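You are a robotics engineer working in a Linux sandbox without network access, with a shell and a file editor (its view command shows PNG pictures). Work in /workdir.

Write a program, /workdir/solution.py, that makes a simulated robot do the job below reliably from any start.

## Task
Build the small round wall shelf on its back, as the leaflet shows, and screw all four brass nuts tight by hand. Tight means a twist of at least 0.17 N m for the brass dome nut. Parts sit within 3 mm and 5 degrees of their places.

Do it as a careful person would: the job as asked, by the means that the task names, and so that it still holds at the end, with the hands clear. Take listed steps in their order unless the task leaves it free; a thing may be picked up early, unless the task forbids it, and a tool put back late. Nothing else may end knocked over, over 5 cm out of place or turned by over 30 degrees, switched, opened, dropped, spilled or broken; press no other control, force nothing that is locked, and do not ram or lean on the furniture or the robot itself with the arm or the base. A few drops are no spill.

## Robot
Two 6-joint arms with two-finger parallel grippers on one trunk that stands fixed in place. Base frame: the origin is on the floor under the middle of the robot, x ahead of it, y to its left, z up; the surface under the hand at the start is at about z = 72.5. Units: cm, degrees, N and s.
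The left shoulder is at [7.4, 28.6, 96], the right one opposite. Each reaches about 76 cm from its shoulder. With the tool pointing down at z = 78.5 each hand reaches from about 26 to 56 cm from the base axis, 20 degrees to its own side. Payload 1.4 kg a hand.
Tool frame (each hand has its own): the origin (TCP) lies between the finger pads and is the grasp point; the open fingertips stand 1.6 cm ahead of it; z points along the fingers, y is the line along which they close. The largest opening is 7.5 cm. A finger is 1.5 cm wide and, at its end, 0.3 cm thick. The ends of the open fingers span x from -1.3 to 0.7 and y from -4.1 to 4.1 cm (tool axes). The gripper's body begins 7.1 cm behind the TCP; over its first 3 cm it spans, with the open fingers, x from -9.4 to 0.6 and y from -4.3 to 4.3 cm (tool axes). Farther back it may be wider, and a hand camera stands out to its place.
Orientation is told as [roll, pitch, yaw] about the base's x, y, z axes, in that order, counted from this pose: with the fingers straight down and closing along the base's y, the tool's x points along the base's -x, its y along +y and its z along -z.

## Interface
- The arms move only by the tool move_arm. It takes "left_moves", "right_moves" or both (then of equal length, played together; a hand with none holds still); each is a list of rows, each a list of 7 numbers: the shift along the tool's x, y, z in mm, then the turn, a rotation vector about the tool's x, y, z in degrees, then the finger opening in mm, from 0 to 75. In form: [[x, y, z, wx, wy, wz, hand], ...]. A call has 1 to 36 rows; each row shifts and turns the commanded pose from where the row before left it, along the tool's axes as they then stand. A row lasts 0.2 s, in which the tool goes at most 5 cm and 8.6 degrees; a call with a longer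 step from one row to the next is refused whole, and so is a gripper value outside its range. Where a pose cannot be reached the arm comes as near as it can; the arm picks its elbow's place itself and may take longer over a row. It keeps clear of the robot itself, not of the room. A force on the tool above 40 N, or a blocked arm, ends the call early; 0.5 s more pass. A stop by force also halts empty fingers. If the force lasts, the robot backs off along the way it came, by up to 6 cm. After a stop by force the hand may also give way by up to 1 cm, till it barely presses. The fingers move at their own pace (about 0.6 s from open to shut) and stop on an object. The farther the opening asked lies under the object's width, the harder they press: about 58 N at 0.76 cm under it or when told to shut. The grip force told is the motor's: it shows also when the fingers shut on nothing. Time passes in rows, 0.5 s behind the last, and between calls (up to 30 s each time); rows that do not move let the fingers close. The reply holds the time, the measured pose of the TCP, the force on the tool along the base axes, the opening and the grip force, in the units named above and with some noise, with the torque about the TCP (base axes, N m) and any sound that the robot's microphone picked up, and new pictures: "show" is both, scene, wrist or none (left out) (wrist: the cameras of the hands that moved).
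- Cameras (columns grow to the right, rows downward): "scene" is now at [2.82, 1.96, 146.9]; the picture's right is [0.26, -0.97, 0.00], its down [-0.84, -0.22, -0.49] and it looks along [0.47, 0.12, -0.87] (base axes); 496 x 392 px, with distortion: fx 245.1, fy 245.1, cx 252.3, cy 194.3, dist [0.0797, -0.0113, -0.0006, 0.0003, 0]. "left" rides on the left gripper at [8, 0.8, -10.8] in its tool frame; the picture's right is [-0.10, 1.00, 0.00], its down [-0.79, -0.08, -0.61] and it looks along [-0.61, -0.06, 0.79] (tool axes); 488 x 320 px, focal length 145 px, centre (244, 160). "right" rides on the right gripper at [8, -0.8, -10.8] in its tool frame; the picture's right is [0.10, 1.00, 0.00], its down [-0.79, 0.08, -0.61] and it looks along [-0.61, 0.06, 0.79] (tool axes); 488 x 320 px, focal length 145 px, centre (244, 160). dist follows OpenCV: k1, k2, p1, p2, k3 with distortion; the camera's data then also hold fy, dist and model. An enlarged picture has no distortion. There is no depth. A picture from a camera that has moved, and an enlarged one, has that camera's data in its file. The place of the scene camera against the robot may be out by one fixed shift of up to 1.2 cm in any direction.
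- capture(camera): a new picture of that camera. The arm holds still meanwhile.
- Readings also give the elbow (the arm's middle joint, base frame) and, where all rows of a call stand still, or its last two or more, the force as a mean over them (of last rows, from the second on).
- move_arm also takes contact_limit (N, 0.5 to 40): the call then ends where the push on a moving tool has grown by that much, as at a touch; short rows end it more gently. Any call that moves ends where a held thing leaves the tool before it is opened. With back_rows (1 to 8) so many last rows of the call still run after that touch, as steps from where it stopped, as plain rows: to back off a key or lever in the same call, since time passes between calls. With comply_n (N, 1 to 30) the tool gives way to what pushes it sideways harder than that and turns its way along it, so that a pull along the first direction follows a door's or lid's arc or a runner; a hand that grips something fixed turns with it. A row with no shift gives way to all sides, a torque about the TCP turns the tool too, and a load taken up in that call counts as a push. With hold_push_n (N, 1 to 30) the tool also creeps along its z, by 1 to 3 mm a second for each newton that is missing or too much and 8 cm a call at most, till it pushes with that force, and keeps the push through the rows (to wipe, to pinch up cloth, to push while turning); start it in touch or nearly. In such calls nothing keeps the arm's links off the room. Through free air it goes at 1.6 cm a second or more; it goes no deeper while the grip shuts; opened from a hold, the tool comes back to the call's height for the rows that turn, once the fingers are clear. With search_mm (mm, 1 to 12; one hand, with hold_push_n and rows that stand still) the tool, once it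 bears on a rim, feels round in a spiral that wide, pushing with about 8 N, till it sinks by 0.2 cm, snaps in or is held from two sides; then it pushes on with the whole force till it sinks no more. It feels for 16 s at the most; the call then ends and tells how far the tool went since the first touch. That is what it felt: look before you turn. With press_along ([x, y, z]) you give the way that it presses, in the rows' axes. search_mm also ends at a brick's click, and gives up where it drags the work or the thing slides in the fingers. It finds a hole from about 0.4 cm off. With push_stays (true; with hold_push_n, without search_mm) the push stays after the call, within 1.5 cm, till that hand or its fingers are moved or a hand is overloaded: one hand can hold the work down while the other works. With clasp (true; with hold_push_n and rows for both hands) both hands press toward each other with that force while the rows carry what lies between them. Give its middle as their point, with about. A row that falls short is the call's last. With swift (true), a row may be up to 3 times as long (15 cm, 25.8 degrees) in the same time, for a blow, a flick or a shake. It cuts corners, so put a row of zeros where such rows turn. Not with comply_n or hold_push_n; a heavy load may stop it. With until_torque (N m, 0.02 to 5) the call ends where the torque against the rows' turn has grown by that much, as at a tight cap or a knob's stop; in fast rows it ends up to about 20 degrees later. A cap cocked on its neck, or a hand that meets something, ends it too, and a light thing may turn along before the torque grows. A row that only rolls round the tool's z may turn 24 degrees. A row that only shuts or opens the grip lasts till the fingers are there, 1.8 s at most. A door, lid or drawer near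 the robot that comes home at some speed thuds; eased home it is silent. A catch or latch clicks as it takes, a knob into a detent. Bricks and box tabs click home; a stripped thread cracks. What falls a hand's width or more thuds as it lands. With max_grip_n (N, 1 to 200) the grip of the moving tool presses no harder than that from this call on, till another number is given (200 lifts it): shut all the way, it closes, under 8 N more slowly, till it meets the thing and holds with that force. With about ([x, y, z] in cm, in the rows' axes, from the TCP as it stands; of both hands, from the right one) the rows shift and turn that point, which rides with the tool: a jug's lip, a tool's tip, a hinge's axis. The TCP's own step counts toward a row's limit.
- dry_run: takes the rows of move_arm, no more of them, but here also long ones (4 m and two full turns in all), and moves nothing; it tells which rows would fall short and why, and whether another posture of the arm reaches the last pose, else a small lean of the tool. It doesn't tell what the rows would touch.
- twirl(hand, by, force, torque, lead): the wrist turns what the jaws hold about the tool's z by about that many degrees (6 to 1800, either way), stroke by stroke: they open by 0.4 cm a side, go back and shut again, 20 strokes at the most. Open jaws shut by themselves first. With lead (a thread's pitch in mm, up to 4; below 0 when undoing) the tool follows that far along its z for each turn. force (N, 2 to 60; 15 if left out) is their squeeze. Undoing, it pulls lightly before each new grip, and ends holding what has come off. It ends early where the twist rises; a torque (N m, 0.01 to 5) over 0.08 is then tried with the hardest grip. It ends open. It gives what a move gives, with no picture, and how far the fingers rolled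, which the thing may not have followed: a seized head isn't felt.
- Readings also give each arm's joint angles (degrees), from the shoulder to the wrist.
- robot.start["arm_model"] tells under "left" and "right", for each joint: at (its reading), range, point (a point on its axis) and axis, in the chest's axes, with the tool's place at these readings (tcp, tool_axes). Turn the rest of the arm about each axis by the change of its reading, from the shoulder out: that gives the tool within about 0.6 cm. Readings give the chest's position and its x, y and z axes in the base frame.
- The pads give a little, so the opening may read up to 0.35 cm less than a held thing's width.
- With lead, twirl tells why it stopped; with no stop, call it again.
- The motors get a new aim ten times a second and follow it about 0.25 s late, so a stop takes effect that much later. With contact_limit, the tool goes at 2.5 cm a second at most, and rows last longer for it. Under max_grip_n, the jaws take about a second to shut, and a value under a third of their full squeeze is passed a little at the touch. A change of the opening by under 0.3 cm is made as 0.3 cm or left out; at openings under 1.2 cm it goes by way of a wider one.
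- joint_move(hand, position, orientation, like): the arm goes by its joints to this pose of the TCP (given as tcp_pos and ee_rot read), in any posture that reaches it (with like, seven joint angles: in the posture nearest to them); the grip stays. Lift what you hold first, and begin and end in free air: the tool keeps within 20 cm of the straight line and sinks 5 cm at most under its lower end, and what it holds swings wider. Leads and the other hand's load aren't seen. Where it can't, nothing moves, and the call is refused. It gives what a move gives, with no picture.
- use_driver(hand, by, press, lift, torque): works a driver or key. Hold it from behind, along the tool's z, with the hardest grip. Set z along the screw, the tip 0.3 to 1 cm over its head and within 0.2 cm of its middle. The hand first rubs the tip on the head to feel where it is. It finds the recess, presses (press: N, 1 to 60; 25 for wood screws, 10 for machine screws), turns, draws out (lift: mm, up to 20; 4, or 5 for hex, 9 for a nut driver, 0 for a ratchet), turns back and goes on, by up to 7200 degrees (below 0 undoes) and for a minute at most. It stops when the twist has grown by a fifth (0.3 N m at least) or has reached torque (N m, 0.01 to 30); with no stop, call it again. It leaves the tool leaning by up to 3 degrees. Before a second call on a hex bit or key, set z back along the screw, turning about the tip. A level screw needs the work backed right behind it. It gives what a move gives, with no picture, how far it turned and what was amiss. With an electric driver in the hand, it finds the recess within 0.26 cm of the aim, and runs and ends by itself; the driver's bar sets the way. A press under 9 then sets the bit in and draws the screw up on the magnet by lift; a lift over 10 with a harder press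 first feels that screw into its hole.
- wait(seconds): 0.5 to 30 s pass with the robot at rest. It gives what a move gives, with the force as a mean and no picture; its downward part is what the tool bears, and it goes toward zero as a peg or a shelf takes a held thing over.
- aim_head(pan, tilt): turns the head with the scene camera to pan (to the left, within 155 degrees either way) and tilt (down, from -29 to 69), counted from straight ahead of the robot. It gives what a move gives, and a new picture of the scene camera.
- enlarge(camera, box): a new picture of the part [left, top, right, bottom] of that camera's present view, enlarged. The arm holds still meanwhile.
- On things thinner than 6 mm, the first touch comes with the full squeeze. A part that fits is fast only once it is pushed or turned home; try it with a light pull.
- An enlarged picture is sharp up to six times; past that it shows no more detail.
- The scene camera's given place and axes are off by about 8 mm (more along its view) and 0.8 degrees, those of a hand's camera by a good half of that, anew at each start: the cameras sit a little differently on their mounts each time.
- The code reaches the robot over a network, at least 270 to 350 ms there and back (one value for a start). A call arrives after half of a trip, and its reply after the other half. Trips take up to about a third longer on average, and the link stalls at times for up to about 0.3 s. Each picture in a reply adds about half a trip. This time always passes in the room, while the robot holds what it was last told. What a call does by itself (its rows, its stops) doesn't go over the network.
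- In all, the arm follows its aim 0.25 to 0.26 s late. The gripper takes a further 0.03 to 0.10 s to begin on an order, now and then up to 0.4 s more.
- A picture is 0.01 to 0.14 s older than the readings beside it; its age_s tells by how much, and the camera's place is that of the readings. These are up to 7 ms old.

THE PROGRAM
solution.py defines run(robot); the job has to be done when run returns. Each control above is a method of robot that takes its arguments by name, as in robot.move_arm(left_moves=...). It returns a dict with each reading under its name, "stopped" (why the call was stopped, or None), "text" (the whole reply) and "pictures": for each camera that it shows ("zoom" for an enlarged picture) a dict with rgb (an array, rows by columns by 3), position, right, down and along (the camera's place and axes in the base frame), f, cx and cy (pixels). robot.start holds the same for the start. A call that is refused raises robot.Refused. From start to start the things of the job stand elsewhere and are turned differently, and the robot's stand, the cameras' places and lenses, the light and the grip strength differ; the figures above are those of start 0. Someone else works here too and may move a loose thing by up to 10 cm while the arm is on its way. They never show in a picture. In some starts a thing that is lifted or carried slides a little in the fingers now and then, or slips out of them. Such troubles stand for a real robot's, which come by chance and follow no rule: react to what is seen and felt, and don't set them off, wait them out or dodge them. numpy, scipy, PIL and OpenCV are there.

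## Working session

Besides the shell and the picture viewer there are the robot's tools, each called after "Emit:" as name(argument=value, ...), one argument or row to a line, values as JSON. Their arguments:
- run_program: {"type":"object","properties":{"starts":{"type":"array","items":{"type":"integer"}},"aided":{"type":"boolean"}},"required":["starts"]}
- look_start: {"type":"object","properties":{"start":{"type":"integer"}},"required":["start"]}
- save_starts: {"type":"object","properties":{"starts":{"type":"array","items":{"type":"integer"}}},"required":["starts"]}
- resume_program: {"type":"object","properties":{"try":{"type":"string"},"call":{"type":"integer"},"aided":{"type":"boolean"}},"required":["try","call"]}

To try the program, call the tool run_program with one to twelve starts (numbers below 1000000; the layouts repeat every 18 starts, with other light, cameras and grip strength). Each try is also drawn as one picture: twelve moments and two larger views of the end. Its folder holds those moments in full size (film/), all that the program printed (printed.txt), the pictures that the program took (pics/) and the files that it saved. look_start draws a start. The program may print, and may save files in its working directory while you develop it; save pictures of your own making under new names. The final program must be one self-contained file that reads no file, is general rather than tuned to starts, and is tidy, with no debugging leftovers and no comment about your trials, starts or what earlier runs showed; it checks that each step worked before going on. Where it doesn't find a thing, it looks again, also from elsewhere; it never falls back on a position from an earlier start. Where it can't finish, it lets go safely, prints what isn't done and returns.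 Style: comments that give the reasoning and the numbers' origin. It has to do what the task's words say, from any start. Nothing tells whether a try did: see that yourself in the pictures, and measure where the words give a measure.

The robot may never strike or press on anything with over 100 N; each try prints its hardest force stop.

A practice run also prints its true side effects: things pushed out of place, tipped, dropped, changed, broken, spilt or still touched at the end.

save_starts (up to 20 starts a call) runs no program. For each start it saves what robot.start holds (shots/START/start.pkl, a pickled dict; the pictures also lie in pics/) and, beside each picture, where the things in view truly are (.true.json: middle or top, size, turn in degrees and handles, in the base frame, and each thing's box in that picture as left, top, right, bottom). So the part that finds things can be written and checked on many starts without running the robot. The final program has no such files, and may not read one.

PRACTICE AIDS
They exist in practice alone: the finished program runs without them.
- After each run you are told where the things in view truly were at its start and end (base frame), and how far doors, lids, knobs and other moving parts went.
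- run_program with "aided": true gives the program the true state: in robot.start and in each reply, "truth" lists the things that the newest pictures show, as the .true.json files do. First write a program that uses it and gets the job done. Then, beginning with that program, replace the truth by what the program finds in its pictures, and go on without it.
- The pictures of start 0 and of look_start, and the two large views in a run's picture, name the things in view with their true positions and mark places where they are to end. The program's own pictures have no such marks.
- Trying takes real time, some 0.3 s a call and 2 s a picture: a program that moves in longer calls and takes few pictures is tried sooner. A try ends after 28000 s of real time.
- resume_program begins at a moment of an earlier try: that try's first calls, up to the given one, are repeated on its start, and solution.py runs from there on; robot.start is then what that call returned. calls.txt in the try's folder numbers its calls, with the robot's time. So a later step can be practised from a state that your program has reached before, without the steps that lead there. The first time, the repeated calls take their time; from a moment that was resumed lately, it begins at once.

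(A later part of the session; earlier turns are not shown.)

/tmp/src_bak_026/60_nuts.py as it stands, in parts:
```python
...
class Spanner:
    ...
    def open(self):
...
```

```bash
cd /workdir; grep -v -E "settle|step |fit[0-9]{4}|loose" runs/032_start74/notes.txt | awk '/CHECKPOINT the front hoop/{f=1} f{print} /TROUBLE/{if(f)exit}' | grep -E "NUT|STROKE|stances|direct|TUG" | sed -E 's/ +/ /g; s/TRUE.*//' | cut -c1-170 | head -50
```

```text
[558 920s 1577] stances right (0, -1) {30: (44, 25, 60), 35: (32, 25, 90), 40: (34, 25, 90), 45: (30, 25, 120)}
[562 934s 1590] direct right yaw -7 lean 45 cost 0 [ 48.07 -35.25 74. ] room 1.26 [ -7.48 35.5 131.76 -29.55 89.56 -3.71]
[610 1010s 1708] STROKE 0.12 by 89 '' [ 0.01 -0.08 0.03] 2.22 [ 0.43 0.02 -0.42]
[614 1012s 1721] TUG was [ 0.21 0.05 -0.05] read [0.23 0.11 0.01] seen [0.17 0.02 0. ] asked [-0.76 -3.3 ] got [-0.06 -0.18] hoop [-0.01 -0. 0.08] 
[616 1018s 1732] STROKE 0.12 by 9 'stopped in row 3 (right hand): the torque grew by the amoun [ 0.33 0.02 -0.11] 2.22 [ 0.41 -0.26 -0.43]
[624 1030s 1742] NUT turned 98 yaw 61 gap 0.60 w 4.8 hand off [0.09 0.4 1.27] hoop [ 0.01 -0. -0.02] [50.96 4.38] 0.1 
[628 1047s 1779] STROKE 0.34 by 70 '' [-0.1 -0.04 0.01] 2.37 [ 0.08 -0.16 0.15]
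[637 1059s 1797] NUT turned 168 yaw 60 gap 0.57 w 4.7 hand off [ 0. -0.07 0.36] hoop [ 0.01 -0.01 0.06] [50.98 4.37] 0.1 
[641 1075s 1838] STROKE 0.34 by 70 '' [-0.03 -0.09 0.03] 2.22 [-0. -0.05 -0.18]
[650 1088s 1857] NUT turned 238 yaw 85 gap 0.55 w 4.8 hand off [-0.39 -0.02 -0.29] hoop [-0.02 0.01 -0.11] [50.96 4.38] -0.0 
[662 1109s 1877] NUT turned 238 yaw 85 gap 0.54 w 4.8 hand off [ 0.21 -0.09 -0.15] hoop [-0.01 0. -0.12] [50.94 4.39] -0.1 
[664 1122s 1916] STROKE 0.12 by 119 '' [-0.42 0.07 0.06] 2.22 [-0.54 -0.42 -0.18]
[672 1135s 1938] NUT turned 357 yaw 81 gap 0.52 w 4.8 hand off [ 0.22 0.26 -0.2 ] hoop [-0.25 -0.3 -1.42] [50.7 4.09] -1.5 
[679 1157s 1980] STROKE 0.12 by 118 '' [ 0.08 -0.1 -0.04] 2.37 [-0.2 -0.21 -0.07]
[687 1169s 1996] NUT turned 475 yaw 85 gap 0.49 w 4.8 hand off [0.12 0.28 0.73] hoop [-0.1 -0.08 -0.51] [50.59 4.01] -2.1 
[694 1190s 2035] STROKE 0.12 by 119 '' [-0.02 -0.13 0. ] 2.22 [ 0.3 -0.4 -0.13]
[701 1200s 2047] NUT turned 594 yaw 85 gap 0.45 w 4.8 hand off [-0.18 -0.08 0.28] hoop [ 0. -0. -0.01] [50.6 4. ] -2.1 
[705 1217s 2085] STROKE 0.12 by 119 '' [-0.07 -0.14 -0.02] 2.33 [ 0.14 -0.23 -0.22]
[713 1228s 2101] NUT turned 712 yaw 85 gap 0.42 w 4.8 hand off [-0.2 -0.04 0.4 ] hoop [ 0.13 -0.1 0.22] [50.73 3.9 ] -1.8 
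[716 1242s 2140] STROKE 0.12 by 119 '' [-0.11 -0.13 -0.05] 2.33 [ 0.03 -0.23 0.03]
[724 1254s 2157] NUT turned 831 yaw 85 gap 0.40 w 4.8 hand off [-0.1 0.14 1.05] hoop [ 0.03 -0.11 -0.07] [50.76 3.79] -1.9 
[727 1269s 2203] STROKE 0.12 by 118 '' [-0.21 -0.1 0.1 ] 2.22 [ 0.29 -0.12 -0.17]
[735 1280s 2221] NUT turned 950 yaw 85 gap 0.36 w 4.8 hand off [-0.25 -0.02 0.97] hoop [ 0.21 -0.03 0.59] [50.98 3.76] -1.3 
[739 1296s 2266] STROKE 0.12 by 118 '' [-0.11 -0.16 -0.06] 2.37 [ 0.28 -0.39 -0.12]
[747 1308s 2284] NUT turned 1067 yaw 85 gap 0.32 w 4.8 hand off [-0.46 0.12 0.54] hoop [ 0.11 -0.15 0.1 ] [51.09 3.61] -1.2 
[751 1324s 2329] STROKE 0.12 by 119 '' [-0.04 -0.12 -0.04] 2.22 [ 0.17 -0.54 -0.18]
[760 1337s 2346] NUT turned 1186 yaw 85 gap 0.29 w 4.8 hand off [-0.45 -0.03 -0.26] hoop [-0.01 -0.14 -0.22] [51.08 3.47] -1.4 
[763 1353s 2388] STROKE 0.12 by 120 '' [-0.07 -0.2 0.08] 2.33 [ 0.47 -0.19 -0.33]
[771 1364s 2407] NUT turned 1306 yaw 85 gap 0.26 w 4.8 hand off [-0.79 0.19 0.22] hoop [ 0.25 -0.18 0.65] [51.33 3.3 ] -0.8 
[774 1379s 2448] STROKE 0.12 by 119 '' [-0.06 -0.11 -0.05] 2.37 [ 0.23 -0.25 -0. ]
[782 1390s 2465] NUT turned 1424 yaw 85 gap 0.22 w 4.7 hand off [-0.58 0.03 0.26] hoop [ 0.15 -0.11 0.33] [51.48 3.19] -0.5 
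[787 1408s 2513] STROKE 0.12 by 118 '' [-0.11 -0.14 0.01] 2.22 [ 0.06 -0.28 -0.26]
[795 1420s 2530] NUT turned 1543 yaw 85 gap 0.19 w 4.8 hand off [-0.62 -0.05 -0.25] hoop [ 0.07 -0.13 0.08] [51.55 3.06] -0.4 
[801 1440s 2573] STROKE 0.12 by 120 '' [-0.03 -0.18 -0.04] 2.37 [-0.48 -0.43 0.1 ]
[809 1451s 2590] NUT turned 1663 yaw 84 gap 0.16 w 4.8 hand off [0.23 0.08 0.19] hoop [-0.31 -0.18 -1.26] [51.25 2.88] -1.6 
[811 1464s 2627] STROKE 0.12 by 119 '' [-0.19 -0.03 0.07] 2.22 [-0.12 -0.41 -0.01]
[819 1476s 2643] NUT turned 1781 yaw 85 gap 0.13 w 4.8 hand off [-0.27 0.03 0.03] hoop [-0.12 -0.11 -0.58] [51.13 2.77] -2.2 
[827 1496s 2679] STROKE 0.12 by 120 '' [-0.14 -0.06 -0.01] 2.37 [ 0.12 -0.34 -0.21]
[835 1508s 2693] NUT turned 1901 yaw 85 gap 0.09 w 4.8 hand off [-0.27 -0.05 0.33] hoop [-0. -0.07 -0.06] [51.13 2.7 ] -2.3 
[840 1526s 2731] STROKE 0.12 by 119 '' [-0.15 -0.12 0.02] 2.33 [-0.15 -0.3 -0.15]
[847 1536s 2745] NUT turned 2020 yaw 85 gap 0.06 w 4.8 hand off [0.02 0.13 0.06] hoop [-0.11 -0.07 -0.57] [51.02 2.62] -2.9 
```

```bash
cd /workdir; cat dev/calls.py | head -20; python3 dev/calls.py runs/032_start75 1053 1059 right j; python3 dev/calls.py runs/032_start78 1173 1179 left j;  python3 dev/calls.py runs/032_start78 1568 1573 right j; grep -v -E "settle|step |fit[0-9]{4}|loose" runs/032_start78/notes.txt | grep -E "^\[22[0-9]" | cut -c1-200; grep -E "^\[22[4-8].*fit" runs/032_start78/notes.txt | cut -c1-250
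```

```text
import sys,re
d,a,b,side=sys.argv[1],int(sys.argv[2]),int(sys.argv[3]),sys.argv[4]
for blk in re.split(r'^#',open('/workdir/runs/%s/calls.log'%d).read(),flags=re.M)[1:]:
    n=int(blk.split()[0])
    if a<=n<=b and 'move_arm' in blk.split('\n')[0]:
        g=lambda k:re.search(side+'_'+k+r': (.*)',blk)[1].replace(' ','')
        print(n,re.sub(r"move_arm|'\w+_moves': |[{}']",'',blk.split('\n')[0].split(' ',1)[1]),g('tcp_pos'),g('ee_rot'),'F',g('wrist_force'),g('width'),g('joint angles') if len(sys.argv)>5 else '')
[220 351s 603] SLIDE to 2.7 push 0 [2.56] rel [ 0.06  0.04 -0.01 -0.14  0.04] lack [-0.02 -0.17  0.35  0.06 -0.07  0.01]
[224 355s 614] SLIDE to 3.1 push 0 [2.69] rel [ 0.12  0.09  0.22 -0.55 -0.12] lack [-0.06  0.13  0.18  0.22 -0.08 -0.  ]
[228 359s 625] TROUBLE the far right spacer Trouble('the part or the back hoop is not where it was') 
[228 359s 625] travel right [-57.7  19.   82.   77.   90.  -17. ] room 2.7
[224 355s 614] fit0224_081 0.6s 0.95/741 0.41/32 0.53/17 0.70/93 0.81/26 0.70/413 0.56/122 0.69/258 0.62/881 0.73/370 0.71/80 | [-0.02 -0.02  0.07 -0.04 -0.04 -0.03] [ 0.   -0.   -0.01 -0.03 -0.04  0.03] [ 0.    0.01 -0.01  0.   -0.    0.12]
[228 359s 622] fit0228_082 0.6s 0.94/748 0.53/36 0.53/17 0.65/95 0.92/26 0.76/417 0.57/124 0.68/265 0.69/873 0.73/376 0.40/122 | [-0.04  0.04 -0.01 -0.02  0.02  0.04] [ 0.01  0.01 -0.09 -0.02  0.03  0.  ] [ 0.   -0.01 -0.    0.   -0.   -0.01]
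[228 359s 623] fit0228_083 0.7s 0.94/747 0.50/36 0.59/17 0.65/95 0.92/26 0.76/417 0.56/124 0.68/265 0.69/874 0.72/375 0.41/116 | [-0.04  0.03 -0.01 -0.03  0.02  0.02] [ 0.01  0.02 -0.09 -0.06  0.07  0.  ] [ 0.   -0.02 -0.    0.   -0.01 -0.03]
[228 359s 625] fit0228_084 0.8s 0.95/747 0.47/36 0.59/17 0.62/95 0.88/26 0.77/416 0.56/124 0.68/265 0.69/883 0.73/375 0.44/104 | [-0.05  0.04 -0.01 -0.04  0.01 -0.  ] [ 0.04  0.03 -0.11 -0.15  0.12  0.  ] [ 0.   -0.01 -0.    0.   -0.01 -0.04]Traceback (most recent call last):
  File "/workdir/dev/calls.py", line 3, in <module>
    for blk in re.split(r'^#',open('/workdir/runs/%s/calls.log'%d).read(),flags=re.M)[1:]:
                              ~~~~^^^^^^^^^^^^^^^^^^^^^^^^^^^^^^^^
FileNotFoundError: [Errno 2] No such file or directory: '/workdir/runs/runs/032_start75/calls.log'
Traceback (most recent call last):
  File "/workdir/dev/calls.py", line 3, in <module>
    for blk in re.split(r'^#',open('/workdir/runs/%s/calls.log'%d).read(),flags=re.M)[1:]:
                              ~~~~^^^^^^^^^^^^^^^^^^^^^^^^^^^^^^^^
FileNotFoundError: [Errno 2] No such file or directory: '/workdir/runs/runs/032_start78/calls.log'
Traceback (most recent call last):
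  File "/workdir/dev/calls.py", line 3, in <module>
    for blk in re.split(r'^#',open('/workdir/runs/%s/calls.log'%d).read(),flags=re.M)[1:]:
                              ~~~~^^^^^^^^^^^^^^^^^^^^^^^^^^^^^^^^
FileNotFoundError: [Errno 2] No such file or directory: '/workdir/runs/runs/032_start78/calls.log'
```

```bash
cd /workdir; python3 dev/calls.py 032_start75 1053 1059 right j; python3 dev/calls.py 032_start78 1173 1179 left j;  python3 dev/calls.py 032_start78 1568 1573 right j; python3 - <<'E'
import cv2,numpy as np
i=cv2.imread('runs/032_start78/fit0228_082.jpg'); print(i.shape)
cv2.imwrite('/tmp/m.png',i[:,:1960][60:700])
E
```

```text
1053  5 [33.14,13.04,88.64] [0.3,-25.7,33.0] F [0.6,1.2,0.8] 2.23 [59.3,42.7,0.0,68.1,45.7,100.8,24.0]
1054  9, until_torque: 0.12 [33.08,13.03,88.63] [-0.1,-24.8,22.1] F [2.7,5.1,4.0] 2.23 [59.9,45.5,0.0,62.8,51.8,105.0,35.2]
1055  2 [33.12,13.02,88.66] [-0.5,-24.9,23.4] F [2.2,3.4,1.3] 4.83 [59.9,45.4,0.0,62.8,51.6,104.9,34.0]
1056  7 [32.87,13.06,90.67] [0.0,-23.7,24.7] F [-0.6,0.4,-0.4] 4.83 [59.7,45.5,0.0,57.9,56.8,103.3,32.7]
1057  5 [32.82,12.96,90.74] [-0.5,-23.6,25.6] F [0.7,0.7,-1.7] 4.83 [59.8,45.5,0.0,57.8,57.1,103.4,32.0]
1058  5 [32.87,13.02,91.27] [-0.3,-24.1,25.9] F [4.9,9.3,2.8] 4.83 [59.8,45.0,0.0,57.6,57.2,103.4,31.6]
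1059  34 [24.56,-58.32,98.01] [-1.6,-1.3,-40.1] F [-0.4,1.0,-0.3] 4.83 [-54.4,22.8,0.0,76.8,78.7,91.2,-14.2]
1173  24, until_torque: 0.12 [56.58,20.62,88.41] [3.4,-45.0,-86.2] F [-6.6,-0.2,0.6] 2.38 [1.0,51.4,0.0,56.6,62.4,45.7,-79.9]
1174  2 [56.6,20.72,88.44] [4.3,-45.1,-86.3] F [12.4,1.7,2.7] 2.38 [0.9,50.3,0.0,58.7,60.4,45.7,-79.4]
1175  2 [56.93,20.75,88.27] [5.7,-45.2,-87.3] F [10.2,0.4,-0.1] 4.78 [0.8,50.3,0.0,59.2,59.0,45.7,-79.4]
1176  7 [56.76,20.56,90.35] [4.4,-44.3,-86.1] F [10.7,1.4,0.9] 4.78 [1.3,50.2,0.0,54.3,64.4,46.7,-78.6]
1177  5 [56.74,20.52,90.36] [4.3,-44.3,-86.1] F [5.3,1.1,-0.2] 4.78 [1.3,50.2,0.0,54.3,64.4,46.7,-78.6]
1178  5 [56.76,20.6,90.81] [4.4,-44.3,-86.1] F [7.3,1.0,0.6] 4.78 [1.3,50.2,0.0,53.3,65.4,46.7,-78.6]
1179  25 [21.42,56.96,98.6] [0.1,-2.6,39.7] F [-0.5,0.8,-0.3] 4.78 [-58.0,15.3,0.0,85.4,76.8,89.3,-18.3]
1568  32, until_torque: 0.34 [55.45,-2.74,87.82] [2.5,-39.8,30.5] F [-1.2,-0.1,0.9] 2.24 [27.8,43.2,0.0,74.6,22.5,85.8,-2.1]
1569  2 [55.44,-2.72,87.83] [2.5,-39.8,30.5] F [1.4,1.0,0.5] 4.85 [27.8,43.2,0.0,74.6,22.5,85.7,-2.1]
1570  7 [55.23,-2.96,89.57] [2.8,-38.1,30.4] F [-1.9,-1.6,-1.6] 4.85 [27.6,42.9,0.0,70.3,28.7,85.5,-2.2]
1571  6 [54.93,-3.0,89.58] [2.7,-37.4,30.6] F [-0.8,-0.3,-2.6] 4.85 [27.7,42.7,0.0,70.3,29.7,85.5,-2.3]
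1572  6 [55.31,-2.96,90.66] [2.7,-39.1,30.7] F [1.6,1.0,-1.2] 4.85 [27.6,41.7,0.0,70.3,29.0,85.4,-2.4]
1573  29 [22.99,-58.57,98.37] [-1.0,-2.9,-40.0] F [-1.3,2.0,-2.7] 4.85 [-56.9,19.9,0.0,79.9,77.1,90.1,-17.0]
(784, 2944, 3)
```

View /tmp/m.png

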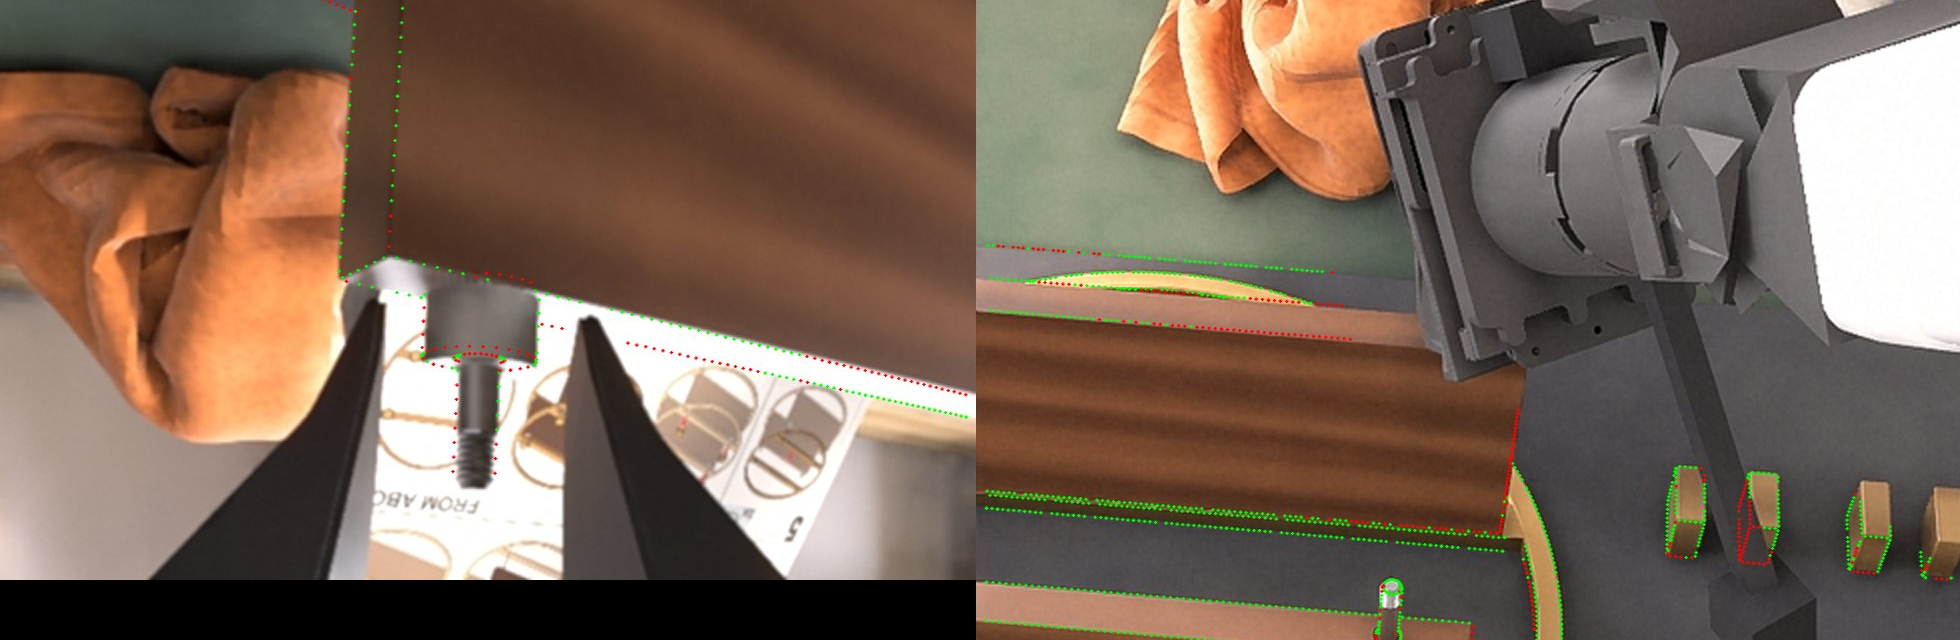

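```bash
cd /workdir; cat src/10_geometry.py
```

```text
"""Builds the small round wall shelf: two planks, four spacers, the front hoop, four nuts.

The holes are only 1.5 mm wider than the rods, while the arms are soft and their
readings are out by millimetres and degrees. So every fit is steered by sight:
edge models of the parts are fitted to enlarged pictures, which gives the parts'
places and the hands' true poses, and the joints are then nudged into line.

Units are cm and degrees. Poses are 4 x 4 matrices in the base frame. A twist is a
shift (cm) and a turn (radians) about a pose's own origin, along the base's axes.
"""
import itertools

import cv2
import numpy as np
from scipy.spatial.transform import Rotation

X, Y, Z = np.eye(3)
DEG = np.pi / 180


class Trouble(Exception):
    """A step that cannot be finished."""


class Dropped(Trouble):
    """What a hand held has left it."""


def best_first(options, surcharge):
    """Yields (cost, option) pairs, cheapest first, working out the slow `surcharge` only as needed.

    An infinite surcharge rules an option out.
    """
    ready = []
    for cost, option in sorted(options, key=lambda pair: pair[0]):
        while ready and ready[0][0] <= cost:
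            yield ready.pop(0)
        extra = surcharge(option)
        if extra < np.inf:
            ready = sorted([*ready, (cost + extra, option)], key=lambda pair: pair[0])
    yield from ready


def cheapest(options, surcharge):
    return next(best_first(options, surcharge), (np.inf, None))


# ---------------------------------------------------------------- poses

def unit(v):
    return v / np.maximum(np.linalg.norm(v, axis=-1, keepdims=True), 1e-9)


def turn(vector):
    """The rotation matrix of a rotation vector in radians."""
    return cv2.Rodrigues(np.asarray(vector, float))[0]


def turn_vector(R):
    return Rotation.from_matrix(R).as_rotvec()


def pose(position=(0, 0, 0), R=np.eye(3)):
    T = np.eye(4)
    T[:3, :3], T[:3, 3] = R, position
    return T


def inverse(T):
    return pose(-T[:3, :3].T @ T[:3, 3], T[:3, :3].T)


def apply(T, points):
    return np.asarray(points, float) @ T[:3, :3].T + T[:3, 3]


def twisted(T, twist):
    return pose(T[:3, 3] + twist[:3], turn(twist[3:]) @ T[:3, :3])


def twist_between(start, end):
    return np.r_[end[:3, 3] - start[:3, 3], turn_vector(end[:3, :3] @ start[:3, :3].T)]


def shifted(T, shift):
    return pose(T[:3, 3] + shift, T[:3, :3])


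def heading(T):
    """The direction of a pose's x axis seen from above, in degrees."""
    return np.arctan2(T[1, 0], T[0, 0]) / DEG


def wrapped(degrees):
    return (degrees + 180) % 360 - 180


def upright(position, yaw=0.0):
    return pose(position, turn(Z * yaw * DEG))


def spread(shift, angle):
    """The covariance of a twist with these deviations (cm, degrees; one or three of each)."""
    return np.diag(np.r_[np.ones(3) * shift, np.ones(3) * angle * DEG] ** 2)


def sliding(shift, angle):
    """The covariance of a thing that may slide and turn on its level support."""
    return spread([shift, shift, 1e-3], [1e-3, 1e-3, angle])


FINGERS_DOWN = np.diag([-1.0, 1.0, -1.0])


def hand_axes(yaw, lean):
    """Tool axes with the fingers leaning `lean` degrees from straight down toward `yaw`.

    The lean is about the closing line, so the pads stay upright and so does what they hold.
    """
    return turn(Z * yaw * DEG) @ turn(-Y * lean * DEG) @ FINGERS_DOWN


# ---------------------------------------------------------------- the parts' shapes
# Sizes as measured in pictures from many sides. A part's origin is the middle of its underside.

RING_OUTER, RING_INNER, HOOP_THICK = 15.44, 14.59, 0.82
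BAR_X, BAR_HALF = (5.0, -7.0), 0.76             # the long bar and the short bar
ROD_Y, ROD_RADIUS, ROD_TOP = (11.2, 9.4), 0.29, 13.6
HOLE_RADIUS = 0.375
PLANK_HALF, PLANK_THICK, PLANK_HIGH = (13.1, 11.9), 1.39, 10.0
SPACER_RADIUS, SPACER_HIGH, SPACER_BORE = 0.805, 1.0, 0.355
NUT_RADIUS, NUT_SIDE, NUT_HIGH = 1.24, 1.24, 1.7
BOARD_HALF, BOARD_THICK = (17.0, 47.0), 0.9
BOARD_OFFSET = 4.0                              # from the back hoop's middle to the board's, toward the front hoop
FRONT_HOOP_REST = 1.77                          # height of the blocks under the front hoop
# The blocks on the board, as (x, y, half length, half width, height): they hold the planks and bear the front hoop.
BLOCKS = ([(x, y + gap, 1.2, 0.5, 2.18) for x in (-6, 6) for y in (-25, -31.5) for gap in (-1.3, 1.3)]
          + [(x, y, 1.15, 1.15, FRONT_HOOP_REST) for x in BAR_X for y in (24, 36)])
# Edges are rounded, so parts touch up to 1 mm outside their outlines. These are the heights, as
# pictures give them, at which a part rests on its seat and at which it meets a rod's tip.
PLANK_SEAT, SPACER_SEAT, FRONT_SEAT, NUT_SEAT = np.cumsum([0.97, PLANK_HIGH, SPACER_HIGH, HOOP_THICK])
ROD_TIP = ROD_TOP + 0.1
PLANK_WEIGHT, HOOP_WEIGHT = (1.7, 1.55), 1.7    # N, from how far the wrist sags under each
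TABLE_Z = 72.5                                  # from the robot's description
RODS = [(bar, side) for bar in (0, 1) for side in (-1, 1)]


def rod_foot(rod):
    bar, side = rod
    return np.array([BAR_X[bar], side * ROD_Y[bar], 0.0])


SAMPLE = 0.2    # spacing of the points along a modelled edge


def straight_edge(a, b, face_1, face_2, trim=0.12):
    """Edge points as rows of (point, tangent, one face's normal, the other's).

    A normal's length is its face's width: a face too thin to resolve blurs the edge.
    """
    a, b = np.asarray(a, float), np.asarray(b, float)
    length = np.linalg.norm(b - a)
    along = np.linspace(trim, length - trim, max(2, int(length / SAMPLE)))
    points = a + along[:, None] * unit(b - a)
    return np.stack(np.broadcast_arrays(points, unit(b - a), face_1, face_2), 1)


def round_edge(centre, radius, face_1, face_2):
    """A level circular edge; each face's normal is given as (outward, upward)."""
    count = max(28, int(2 * np.pi * radius / SAMPLE))
    angle = (np.arange(count) + 0.5) * 2 * np.pi / count
    out = np.stack([np.cos(angle), np.sin(angle), 0 * angle], 1)
    return np.stack([centre + radius * out, np.cross(Z, out),
                     face_1[0] * out + face_1[1] * Z, face_2[0] * out + face_2[1] * Z], 1)


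def box_edges(low, high):
    size, edges = np.subtract(high, low), []
    for k in range(3):
        i, j = (k + 1) % 3, (k + 2) % 3
        for side_i in (0, 1):
            for side_j in (0, 1):
                a = low + np.eye(3)[i] * size[i] * side_i + np.eye(3)[j] * size[j] * side_j
                edges.append(straight_edge(a, a + np.eye(3)[k] * size[k],
                                           np.eye(3)[i] * (2 * side_i - 1) * size[j],
                                           np.eye(3)[j] * (2 * side_j - 1) * size[i]))
    return edges


def box_solid(low, high, inset=0.03):
    """A convex solid as planes (A, b) with A p <= b inside; the inset spares its own edges."""
    return np.r_[np.eye(3), -np.eye(3)], np.r_[high, np.negative(low)] - inset


def post_solid(foot, radius, height):
    angle = np.arange(12) * np.pi / 6
    A = np.r_[np.stack([np.cos(angle), np.sin(angle), 0 * angle], 1), [Z, -Z]]
    return A, A @ foot + np.r_[np.full(12, 0.93 * radius), height - 0.03, -0.03]


def placed(solid, T):
    A = solid[0] @ T[:3, :3].T
    return A, solid[1] + A @ T[:3, 3]


class Shape:
    """Fixed edges, the solids that hide things, upright cylinders (foot, radius, height) and the holes' mouths."""

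    def __init__(self, edges, solids=(), posts=(), holes=((0, 0, 0),), ring=False):
        self.edges, self.solids, self.posts, self.holes, self.ring = np.concatenate(edges), solids, posts, holes, ring

    def edges_from(self, eye):
        """All edges as seen from a point: a cylinder's outline moves with the eye."""
        edges = [self.edges]
        for foot, radius, height in self.posts:
            to_eye = (eye - foot) * [1, 1, 0]
            near = min(radius / max(np.linalg.norm(to_eye), 1e-3), 1.0)
            to_eye = unit(to_eye)
            for side in (-1, 1):
                a = foot + radius * (near * to_eye + side * np.sqrt(1 - near ** 2) * np.cross(Z, to_eye))
                edges.append(straight_edge(a, a + height * Z, 4 * radius * to_eye, -to_eye))
        return np.concatenate(edges)


def hoop_shape(holes):
    wide, edges, solids = RING_OUTER - RING_INNER, [], []
    for z, up in ((HOOP_THICK, wide), (0, -wide)):
        edges.append(round_edge(z * Z, RING_OUTER, (0, up), (HOOP_THICK, 0)))
        inner = round_edge(z * Z, RING_INNER, (0, up), (-HOOP_THICK, 0))
        edges.append(inner[np.abs(inner[:, 0, :1] - BAR_X).min(1) > BAR_HALF + 0.2])
    for x in BAR_X:
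        half = np.sqrt(RING_INNER ** 2 - (abs(x) + BAR_HALF) ** 2)
        low, high = np.array([x - BAR_HALF, -half, 0]), np.array([x + BAR_HALF, half, HOOP_THICK])
        edges += box_edges(low, high)[4:8]      # the four that run along the bar
        solids.append(box_solid(low, high))
    if holes:
        edges += [round_edge(rod_foot(rod) + HOOP_THICK * Z, HOLE_RADIUS, (0, 1), (0, 1)) for rod in RODS]
    return Shape(edges, solids, holes=[rod_foot(rod) for rod in RODS], ring=True)


def rod_shape(rod):
    foot = rod_foot(rod) + HOOP_THICK * Z
    height = ROD_TOP - HOOP_THICK
    return Shape([round_edge(foot + (height - 0.06) * Z, ROD_RADIUS - 0.03, (0, 1), (0, 1))],
                 [post_solid(foot, ROD_RADIUS, height - 0.06)], [(foot, ROD_RADIUS, height)])


def plank_shape(bar):
    """The plank runs along its own y, as it does on the hoop."""
    high = np.array([PLANK_THICK / 2, PLANK_HALF[bar], PLANK_HIGH])
    low = high * [-1, -1, 0]
    holes = [side * ROD_Y[bar] * Y for side in (-1, 1)]
    rims = [round_edge(hole + PLANK_HIGH * Z, HOLE_RADIUS, (0, 1), (0, 1)) for hole in holes]
    return Shape(box_edges(low, high) + rims, [box_solid(low, high)], holes=holes)


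def spacer_shape():
    wall, foot, edges = SPACER_RADIUS - SPACER_BORE, np.zeros(3), []
    for centre, up in ((SPACER_HIGH * Z, 1), (foot, -1)):
        edges += [round_edge(centre, SPACER_RADIUS, (0, up * wall), (SPACER_HIGH, 0)),
                  round_edge(centre, SPACER_BORE, (0, up), (0, up))]
    return Shape(edges, [post_solid(foot, SPACER_RADIUS, SPACER_HIGH)], [(foot, SPACER_RADIUS, SPACER_HIGH)])


def nut_shape():
    """The nut's twelve flats are taken as round; its dome only hides things."""
    foot = np.zeros(3)
    return Shape([round_edge(NUT_SIDE * Z, NUT_RADIUS, (0.3, 0.95), (NUT_SIDE, 0)),
                  round_edge(foot, NUT_RADIUS, (0, -1), (NUT_SIDE, 0))],
                 [post_solid(foot, NUT_RADIUS, NUT_SIDE), post_solid(foot, 0.8, NUT_HIGH - 0.08)],
                 [(foot, NUT_RADIUS, NUT_SIDE)])


# The small parts: shape, radius and height of the side that the fingers hold.
SMALL = {"spacer": (spacer_shape(), SPACER_RADIUS, SPACER_HIGH), "nut": (nut_shape(), NUT_RADIUS, NUT_SIDE)}


def blocks_shape():
    corners = [(np.array([x - dx, y - dy, 0]), np.array([x + dx, y + dy, height])) for x, y, dx, dy, height in BLOCKS]
    return Shape([edge for box in corners for edge in box_edges(*box)], [box_solid(*box) for box in corners])


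def board_shape():
    """The job board; its origin is the middle of its top face."""
    high = np.r_[BOARD_HALF, 0.0]
    return Shape(box_edges(-high - BOARD_THICK * Z, high), [box_solid(-high - BOARD_THICK * Z, high)])


# A finger's outline as its hand camera sees it: (tool x, distance out from the pad, tool z).
FINGER = np.array([[0.6, 0, 1.65], [-0.44, 0, 1.68], [-1.68, 0, 0.4], [-3.7, 0.08, -2.8],
                   [0.6, 0.3, 1.57], [0.58, 0.78, -1.04], [0.56, 2.16, -4.3]])
FINGER_LINES = ((0, 1), (1, 2), (2, 3), (4, 5), (5, 6), (0, 4))
FINGERTIP = 1.65    # how far the fingers reach past the TCP


def fingers_shape(width):
    corners = [(FINGER + Y * width / 2) * [1, side, 1] for side in (-1, 1)]
    toward_camera = np.array([3.0, 0, -4.0])
    return Shape([straight_edge(c[a], c[b], toward_camera, toward_camera, 0.08)
                  for c in corners for a, b in FINGER_LINES])


def gripper_solids(width):
    """The fingers, the gripper's body and its motor, a little oversize, in the tool's frame."""
    solids = [box_solid([-9.6, -6.6, -11.5], [0.9, 6.6, -6.0]), box_solid([-8, -3.6, -22], [-0.8, 3.6, -11])]
    for side in (-1, 1):
        for z_low, z_high, thick, flare in ((-1.0, 1.85, 0.95, 0.18), (-7.0, -1.0, 0.95, 0.43)):
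            A = np.array([X, Z, -Z, -side * Y, [0, side, flare], [-1, 0, 0.62]])
            solids.append((A, np.array([0.72, z_high, -z_low, 0.06 - width / 2,
                                        width / 2 + thick - flare, 2.05])))
    return solids


TIP_POINTS = 16     # so many of the gripper's points belong to the fingers' ends, and come first


def gripper_points(width, camera):
    """Points over the outside of the fingers, the gripper and its camera, in the tool's frame."""
    tip = [[0.6, 0.3, 1.65], [-0.45, 0.3, 1.65], [0.6, 0, 1.65], [-0.45, 0, 1.65], [0.6, 0.55, 0.3],
           [-1.7, 0.55, 0.4], [0.6, 0.8, -1], [-2.6, 0.8, -1]]
    root = [[0.6, 1.5, -2.7], [-3.7, 1.5, -2.8], [0.6, 2.2, -4.3], [-3, 2.2, -4.3], [-6, 2.2, -4.3],
            [0.6, 2.2, -6], [-4, 2.2, -6], [-8.5, 2.2, -6]]
    fingers = [(np.array(part) + Y * width / 2) * [1, side, 1] for part in (tip, root) for side in (-1, 1)]
    body = [[x, y, z] for x in (-9.4, -7, -4.4, -2, 0.6) for y in np.linspace(-5, 5, 9) for z in (-7.1, -9, -11)]
    motor = [[-4.4 + 3.6 * np.cos(a), 3.6 * np.sin(a), z] for a in np.arange(8) * np.pi / 4 for z in (-14, -19, -24)]
    cube = [apply(camera, [x, y, z]) for x in (-1.4, 0, 1.4) for y in (-1.4, 0, 1.4) for z in (-2.6, -1.2, 0.2)]
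    bracket = np.linspace([0, 0, -16], apply(camera, -1.2 * Z), 5)
    return np.concatenate([*fingers, body, motor, cube, bracket])


def clearance(points, solids):
    """How far the nearest of the points is from the nearest of the solids (never overrated)."""
    return min((points @ A.T - b).max(1).min() for A, b in solids)


# The plate that carries both arms, from the head camera's view of it and from where dry runs fall short.
PLATE = box_solid([-20, -43.5, 79.5], [16.4, 43.5, 86])
```

```bash
cd /workdir; cat src/20_vision.py
```

```text
# ---------------------------------------------------------------- seeing

class Frame:
    """A pose that pictures can improve, and the shape that sits there, if any.

    It rides on `parent`; `cov` is the covariance of its twist along the parent's axes.
    """

    def __init__(self, local, cov=None, parent=None, shape=None):
        self.local, self.cov, self.parent, self.shape = local, cov, parent, shape

    @property
    def T(self):
        return self.local if self.parent is None else self.parent.T @ self.local

    def solids(self):
        return [placed(solid, self.T) for solid in self.shape.solids]

    def rides_on(self, frame):
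        return self is frame or (self.parent is not None and self.parent.rides_on(frame))

    def attach(self, parent, cov):
        """From now on it rides on another frame (or none), from where it is."""
        T = self.T
        self.local, self.cov, self.parent = T if parent is None else inverse(parent.T) @ T, cov, parent


class SmallPart(Frame):
    """A spacer or a nut; `merit` tells how surely it was seen."""

    def __init__(self, kind, T, cov=None, merit=1.0):
        super().__init__(T, cov, shape=SMALL[kind][0])
        self.kind, self.merit, (self.radius, self.height) = kind, merit, SMALL[kind][1:]

    @property
    def centre(self):
        return apply(self.T, self.height / 2 * Z)

    def tilt(self, axis=None):
        """How many degrees its axis is from upright; a spacer is the same either way up."""
        up = (self.T[:3, 2] if axis is None else axis)[2]
        return np.arccos(np.clip(abs(up) if self.kind == "spacer" else up, -1, 1)) / DEG


def camera_pose(data):
    axes = np.array([data["right"], data["down"], data["along"]], float).T
    return pose(data["position"], Rotation.from_matrix(axes).as_matrix())


class Picture:
    """An undistorted picture; `blockers` are the robot's parts that hide things in it."""

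    def __init__(self, data, camera, blockers=()):
        self.image = data["rgb"].astype(np.float32)
        self.size = np.array(self.image.shape[1::-1])
        self.f, self.centre = data["f"], np.array([data["cx"], data["cy"]]) - 0.5
        self.camera, self.blockers, self.only = camera, list(blockers), None

    @property
    def T(self):
        return self.camera.T

    def project(self, points):
        p = apply(inverse(self.T), points)
        return self.f * p[..., :2] / np.maximum(p[..., 2:], 1e-3) + self.centre

    def slope(self, points):
        """How each point's pixel moves when the point does: 2 x 3 a point."""
        R = self.T[:3, :3]
        p = apply(inverse(self.T), points)
        return self.f / p[:, 2, None, None] * (R.T[:2] - (p[:, :2] / p[:, 2:])[:, :, None] * R[:, 2])

    def on_level(self, pixel, z):
        """The point at height z that shows at this pixel."""
        ray = self.T[:3, :3] @ np.r_[(np.asarray(pixel) - self.centre) / self.f, 1.0]
        return self.T[:3, 3] + ray * (z - self.T[2, 3]) / ray[2]

    def covers(self, points):
        pixels = self.project(points)
        return ((pixels > 0) & (pixels < self.size - 1)).all(-1)

    def hides(self, points, things):
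        """Which points lie behind the robot or behind one of these things."""
        solids = self.blockers + [solid for thing in things for solid in thing.solids()]
        return hidden(self.T[:3, 3], points, solids, [thing.T for thing in things if thing.shape.ring])

    def sample(self, pixels, image=None):
        pixels = np.asarray(pixels, np.float32)
        return cv2.remap(self.image if image is None else image, pixels[..., 0], pixels[..., 1],
                         cv2.INTER_LINEAR, borderMode=cv2.BORDER_REPLICATE)

    def edge_field(self, blur):
        """Edge strength by direction (as a doubled angle), less its wider mean so that grain counts little."""
        smooth = cv2.GaussianBlur(self.image, (0, 0), 0.8)
        gx, gy = cv2.Sobel(smooth, -1, 1, 0) / 8, cv2.Sobel(smooth, -1, 0, 1) / 8
        xx, xy, yy = (gx * gx).mean(2), (gx * gy).mean(2), (gy * gy).mean(2)
        strength = np.sqrt(xx + yy) + 1e-3
        field = np.dstack([xx - yy, 2 * xy]) / (strength * (strength + 8))[..., None]
        return cv2.GaussianBlur(field, (0, 0), blur) - 0.6 * cv2.GaussianBlur(field, (0, 0), 3 * blur + 2)

    def nearest_edges(self, pixels, normals, reach):
        """For each point, how far along its normal the likeliest edge lies, and how strong it is."""
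        steps = np.arange(-reach - 3, reach + 3.01, 0.5)
        line = pixels[:, None] + steps[:, None] * normals[:, None]
        beside = normals[:, None, ::-1] * [1, -1]
        profile = sum(self.sample(line + k * beside) for k in (-1, 0, 1)) / 3
        taps = np.arange(-5, 6) * 0.5
        kernel = taps * np.exp(-taps ** 2)
        slope = cv2.filter2D(profile, -1, (kernel / (kernel @ taps))[None].astype(np.float32))
        strength, steps = np.sqrt((slope[:, 5:-5] ** 2).mean(2)), steps[6:-6]
        left, middle, right = strength[:, :-2], strength[:, 1:-1], strength[:, 2:]
        peaks = (middle >= left) & (middle > right) & (middle > 2.5)
        merit = peaks * np.sqrt(middle) * np.exp(-2 * (steps / reach) ** 2)
        best = np.arange(len(pixels)), merit.argmax(1)
        a, b, c = left[best], middle[best], right[best]
        return steps[best[1]] + 0.25 * (a - c) / np.minimum(a - 2 * b + c, -1e-6), b * peaks[best]


def hidden(eye, points, solids, rings):
    """Which points a solid or a hoop's ring hides from the eye."""
    rays, out = points - eye, np.zeros(len(points), bool)
    for A, b in solids:
        speed = rays @ A.T
        with np.errstate(divide="ignore", invalid="ignore"):
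            meets = (b - A @ eye) / speed
        out |= np.where(speed < 0, meets, 0).max(1).clip(0) < np.where(speed >= 0, meets, 1).min(1).clip(max=1)
    for T in rings:
        start, rays = apply(inverse(T), eye), (points - eye) @ T[:3, :3]
        for z in (0.1, HOOP_THICK - 0.1):
            share = (z - start[2]) / np.where(abs(rays[:, 2]) < 1e-6, 1e-6, rays[:, 2])
            radius = np.linalg.norm(start[:2] + share[:, None] * rays[:, :2], axis=1)
            out |= (share > 0) & (share < 0.998) & (radius > RING_INNER + 0.02) & (radius < RING_OUTER - 0.02)
    return out


class Outline:
    """The edge points of one body that one picture should show."""

    def __init__(self, picture, body, others):
        self.picture, self.body = picture, body
        eye = apply(inverse(body.T), picture.T[:3, 3])
        edges = body.shape.edges_from(eye)
        points = apply(body.T, edges[:, 0])
        depth = apply(inverse(picture.T), points)[:, 2].clip(1e-3)
        pixels = picture.project(points)
        view = unit(eye - edges[:, 0])
        facing = np.einsum("nfk,nk->nf", unit(edges[:, 2:]), view)
        widths = np.einsum("nfk,nk->nf", edges[:, 2:], view) * (picture.f / depth)[:, None]
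        # Edges under 4 px apart run together; points closer than 3 px tell nothing new.
        weight = np.where(widths > 0.7, widths / 4, 1).min(1).clip(0.15, 1) ** 2 * (widths.max(1) / 3).clip(0, 1)
        spaced = np.arange(len(edges)) * 0.618 % 1 < SAMPLE * picture.f / depth / 3
        keep = np.flatnonzero(spaced & (facing.max(1) > 0.1) & (depth > 2)
                              & (pixels > 4).all(1) & (pixels < picture.size - 5).all(1))
        keep = keep[~picture.hides(points[keep], others)]
        self.edges, self.weight = edges[keep], weight[keep]

    def place(self):
        """The points in the base frame, their pixels and the edge's normal in the picture."""
        points = apply(self.body.T, self.edges[:, 0])
        along = np.einsum("nij,nj->ni", self.picture.slope(points), self.edges[:, 1] @ self.body.T[:3, :3].T)
        return points, self.picture.project(points), unit(along)[:, ::-1] * [1, -1]

    def jacobian(self, points, free):
        """How the pixels move with the twists of the free frames."""
        slope = self.picture.slope(points)
        J = np.zeros((len(points), 2, 6 * len(free)))
        for k, frame in enumerate(free):
            sign = self.body.rides_on(frame) - self.picture.camera.rides_on(frame)
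            if sign:
                axes = sign * (np.eye(3) if frame.parent is None else frame.parent.T[:3, :3])
                lever = (points - frame.T[:3, 3])[:, None]
                J[:, :, 6 * k:6 * k + 6] = np.concatenate([slope @ axes, np.cross(lever, slope) @ axes], 2)
        return J


def outlines(pictures, bodies, others=()):
    found = [Outline(picture, body, [*bodies, *others]) for picture in pictures for body in bodies
             if picture.only in (None, body)]
    return [outline for outline in found if len(outline.edges) > 2]


def sound(cov):
    """A covariance with the rounding errors of many updates taken out."""
    values, vectors = np.linalg.eigh((cov + cov.T) / 2)
    return vectors * values.clip(1e-10, 100) @ vectors.T


def joint_covariance(frames):
    cov = np.zeros((6 * len(frames),) * 2)
    for k, frame in enumerate(frames):
        cov[6 * k:6 * k + 6, 6 * k:6 * k + 6] = sound(frame.cov)
    return cov


def coarse_fit(pictures, bodies, free, others):
    """Draws poses from the frames' uncertainty and closes in on those that lie best on edges."""
    seen = outlines(pictures, bodies, others)
    if not seen:
        return
    stride = 1 + sum(len(o.edges) for o in seen) // 600
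    views = []
    for picture in pictures:
        parts = []
        for outline in (o for o in seen if o.picture is picture):
            points, pixels, n = (a[::stride] for a in outline.place())
            direction = np.stack([n[:, 0] ** 2 - n[:, 1] ** 2, 2 * n[:, 0] * n[:, 1]], 1)
            parts.append((pixels, outline.jacobian(points, free), direction))
        if parts:
            views.append((picture, *map(np.concatenate, zip(*parts))))
    random = np.random.default_rng(0)
    mean, cov = np.zeros(6 * len(free)), joint_covariance(free)
    prior = np.linalg.inv(cov)
    for _ in range(9):
        twists = mean + random.standard_normal((900, len(mean))) @ np.linalg.cholesky(cov).T
        score, widest = 0, 0
        for picture, pixels, J, direction in views:
            moves = (twists @ J.reshape(-1, len(mean)).T).reshape(len(twists), -1, 2)
            scatter = moves.std(0).mean()
            widest = max(widest, scatter)
            field = picture.edge_field(np.clip(scatter / 4, 1.0, 5.0))
            score = score + np.einsum("cnk,nk->c", picture.sample(pixels + moves, field), direction)
        score -= 0.01 * np.ptp(score) * np.einsum("ci,ij,cj->c", twists, prior, twists) / 2
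        best = twists[np.argsort(-score)[:30]]
        mean, cov = best[:10].mean(0), 0.7 * np.cov(best.T) + 0.12 * cov
        if widest < 1.5:
            break
    for k, frame in enumerate(free):
        frame.local = twisted(frame.local, mean[6 * k:6 * k + 6])


def fit(pictures, bodies, free, others=(), coarse=True):
    """Moves the free frames till the bodies' edges lie on the pictures' edges.

    `others` only hide things. Returns for each body the share of its edge points
    that found an edge within a pixel, and how many points there were.
    """
    starts, prior = [frame.local for frame in free], np.linalg.inv(joint_covariance(free))
    if coarse and free:
        coarse_fit(pictures, bodies, free, others)
    information, seen = prior, []
    for number, reach in enumerate((5, 3.5, 2.5, 2, 2) if free else (2,)):
        if number in (0, 2):
            seen = outlines(pictures, bodies, others)
        for outline in seen:
            _, pixels, normals = outline.place()
            offset, outline.strength = outline.picture.nearest_edges(pixels, normals, reach)
            outline.found = pixels + offset[:, None] * normals
        for _ in range(3 if free else 0):
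            information = prior.copy()
            pull = prior @ np.concatenate([twist_between(f.local, T) for f, T in zip(free, starts)])
            for outline in seen:
                points, pixels, normals = outline.place()
                J = np.einsum("ni,nij->nj", normals, outline.jacobian(points, free))
                miss = ((outline.found - pixels) * normals).sum(1)
                # Neighbouring points err alike, so each counts as if it were 1.4 px uncertain.
                weight = 0.5 * outline.weight * (outline.strength / 15).clip(0, 1)
                weight /= 1 + (miss / (0.25 * reach)) ** 2
                information += J.T @ (J * weight[:, None])
                pull += J.T @ (miss * weight)
            step = np.linalg.solve(information, pull)
            for k, frame in enumerate(free):
                frame.local = twisted(frame.local, step[6 * k:6 * k + 6])
    cov = np.linalg.inv(information)
    for k, frame in enumerate(free):
        frame.cov = cov[6 * k:6 * k + 6, 6 * k:6 * k + 6]
    hits = {body: [] for body in bodies}
    for outline in seen:
        _, pixels, normals = outline.place()
        miss = ((outline.found - pixels) * normals).sum(1)
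        hits[outline.body].extend((abs(miss) < 1) & (outline.strength > 3.5))
    return {body: (np.mean(hit) if hit else 0.0, len(hit)) for body, hit in hits.items()}


def support(result, bodies):
    """The share of the edge points of these bodies that a fit found."""
    return sum(result[b][0] * result[b][1] for b in bodies) / max(sum(result[b][1] for b in bodies), 1)


def search_level(picture, shape, z, centre, half, yaws, count=1):
    """The best poses of a shape standing at height z within `half` (x, y) of a centre."""
    field = picture.edge_field(max(1.0, 0.4 * picture.f / np.linalg.norm(picture.T[:3, 3] - np.r_[centre, z])))
    grid = np.stack(np.meshgrid(np.arange(-half[0], half[0], 0.7), np.arange(-half[1], half[1], 0.7), [0]), -1)
    grid, found = grid.reshape(-1, 3), []
    for yaw in yaws:
        body = Frame(upright(np.r_[centre, z], yaw), shape=shape)
        outline = Outline(picture, body, [body])
        if len(outline.edges) < 10:
            continue
        points, _, n = (a[::1 + len(outline.edges) // 130] for a in outline.place())
        direction = np.stack([n[:, 0] ** 2 - n[:, 1] ** 2, 2 * n[:, 0] * n[:, 1]], 1)
        pixels = picture.project(points + grid[:, None])
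        inside = ((pixels > 0) & (pixels < picture.size - 1)).all(2)
        score = (np.einsum("cnk,nk->cn", picture.sample(pixels, field), direction) * inside).mean(1)
        found += [(score[k], shifted(body.T, grid[k])) for k in np.argsort(-score)[:60]]
    best = []
    for _, T in sorted(found, key=lambda item: -item[0]):
        if all(np.linalg.norm(T[:3, 3] - other[:3, 3]) > 4 for other in best):
            best.append(T)
    return best[:count]


def colour_spots(picture, board, things):
    """White and brass-coloured patches of a small part's size on and round the board.

    The picture is laid flat as if seen from above; the grey board gives the white balance.
    Returns (merit, kind, point), best first.
    """
    cell, (half_x, half_y) = 0.15, np.add(BOARD_HALF, 12)
    grid = np.stack(np.meshgrid(np.arange(-half_x, half_x, cell), np.arange(-half_y, half_y, cell), [0.8]), -1)[:, :, 0]
    points = apply(board, grid)
    inside = picture.covers(points) & (unit(picture.T[:3, 3] - points)[..., 2] > 0.4)
    on_board = inside & (abs(grid[..., :2]) < BOARD_HALF).all(2)
    if not on_board.any():
        return []
    top = picture.sample(picture.project(points).clip(-1, 1000))
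    plain = top[on_board & (np.ptp(top, axis=2) < 0.3 * top.max(2))]
    if len(plain) > 100:
        top *= np.median(plain.mean(1, keepdims=True) / plain.clip(1), 0)
    light = top.min(2)
    ground = cv2.medianBlur(light.clip(0, 255).astype(np.uint8), 41)
    red, green, blue = np.moveaxis(top, 2, 0)
    warmth = (red - blue) / (red + blue + 10)
    masks = {"spacer": (light > np.minimum(1.35 * ground + 15, 0.5 * ground + 115)) & (abs(warmth) < 0.1),
             "nut": (warmth > 0.15) & (green < red) & (green > 0.35 * red + 0.65 * blue)}
    offsets = np.hypot(*np.mgrid[-20:21, -20:21]) * cell
    rays = np.exp(1j * np.arange(16) * np.pi / 8)[:, None] * np.arange(1, 2.6, 0.1) / cell
    spots = []
    for kind, mask in masks.items():
        mask &= inside
        mask[mask] = ~(picture.hides(points[mask], things) | picture.hides(points[mask] - 0.7 * Z, things))
        radius, mask = SMALL[kind][1], mask.astype(np.float32)
        disc, rim = offsets < radius, abs(offsets - radius - 1.1) < 0.35
        merit = cv2.filter2D(mask, -1, disc / disc.sum() - 1.5 * rim / rim.sum())
        signal = light if kind == "spacer" else mask
        middle = cv2.filter2D(signal, -1, disc / disc.sum())
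        for _ in range(12):
            best = np.unravel_index(merit.argmax(), merit.shape)
            if merit[best] < 0.45:
                break
            # A part stands out on all sides; glare beside a shadow, or a stripe, does not.
            around = picture.sample(np.dstack([best[1] + radius * rays.real, best[0] + radius * rays.imag]), signal)
            if around.min(1).max() < 0.85 * middle[best]:
                spots.append((merit[best], kind, points[best]))
            cv2.circle(merit, best[::-1], int(1.7 * radius / cell), 0, -1)
    # A nut's highlights are white too.
    nuts = [point for _, kind, point in spots if kind == "nut"]
    spots = [spot for spot in spots if spot[1] == "nut" or all(np.linalg.norm(spot[2] - nut) > 1.4 for nut in nuts)]
    return sorted(spots, key=lambda spot: -spot[0])


def view_box(data, T, points, margin):
    """The box of a camera's plain picture that holds these points with a margin (cm) round them."""
    p = apply(inverse(T), points)
    p[:, 2] = p[:, 2].clip(2)
    flat = p[:, :2] / p[:, 2:]
    k = data.get("dist", (0, 0))
    radius = (flat ** 2).sum(1, keepdims=True).clip(max=3)
    pixels = data["f"] * flat * (1 + k[0] * radius + k[1] * radius ** 2) + [data["cx"], data["cy"]]
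    size = np.array(data["rgb"].shape[1::-1], float)
    pad = margin * data["f"] / p[:, 2:]
    low, high = (pixels - pad).min(0).clip(0, size), (pixels + pad).max(0).clip(0, size)
    half = size / 2 * np.clip(((high - low) / size).max(), 1 / 6, 1)    # sharp up to six times
    middle = np.clip((low + high) / 2, half, size - half)
    return [int(round(v)) for v in (*(middle - half), *(middle + half))]
```

```bash
cd /workdir; cat > dev/drift.py <<'E'
import sys,glob,re,numpy as np,collections
g=collections.defaultdict(list)
for run in sys.argv[1:]:
  for d in sorted(glob.glob('runs/%s_start*'%run)):
    seg=[]
    for l in open(d+'/notes.txt'):
        seg.append(l)
        if 'CHECKPOINT' in l:
            if ' nut' in l and 'check' not in l:
                dr=[x for x in seg if '] direct' in x]; nu=[re.search(r'\] \[ *(\S+) +(\S+?) *\] (\S+)',x[x.index('hoop'):]) for x in seg if '] NUT' in x]
                if dr and len(nu)>3:
                    m=re.search(r'direct (\w+) yaw (\S+) lean (\S+)',dr[-1]); a,b=(np.array([float(v) for v in n.groups()]) for n in (nu[0],nu[-1]))
                    g[int(m[3])].append('%s%s:%.1f/%.0f/%d'%(d[14:],m[1][0],np.linalg.norm((b-a)[:2]),(b-a)[2],sum('STROKE' in x for x in seg)))
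            seg=[]
for k in sorted(g):
    v=[float(x.split(':')[1].split('/')[0]) for x in g[k]]
    print(k,len(v),'mean %.2f max %.1f'%(np.mean(v),max(v)),' '.join(g[k]) if k>=30 else '')
E
python3 dev/drift.py 031 032
```

```text
10 3 mean 0.13 max 0.3 
15 2 mean 0.05 max 0.1 
20 54 mean 0.07 max 0.2 
25 9 mean 0.10 max 0.2 
30 1 mean 0.10 max 0.1 65r:0.1/0/20
35 6 mean 0.10 max 0.2 69l:0.0/0/13 70l:0.1/-0/14 74l:0.2/-1/21 74l:0.1/-0/16 87l:0.1/0/16 88l:0.1/0/16
40 5 mean 0.20 max 0.3 64l:0.1/-0/13 66r:0.2/-1/26 78r:0.2/-1/27 80l:0.3/-1/19 84r:0.2/-0/27
45 3 mean 1.10 max 1.7 58l:0.9/3/15 74r:1.7/-3/22 78l:0.7/-2/21
```

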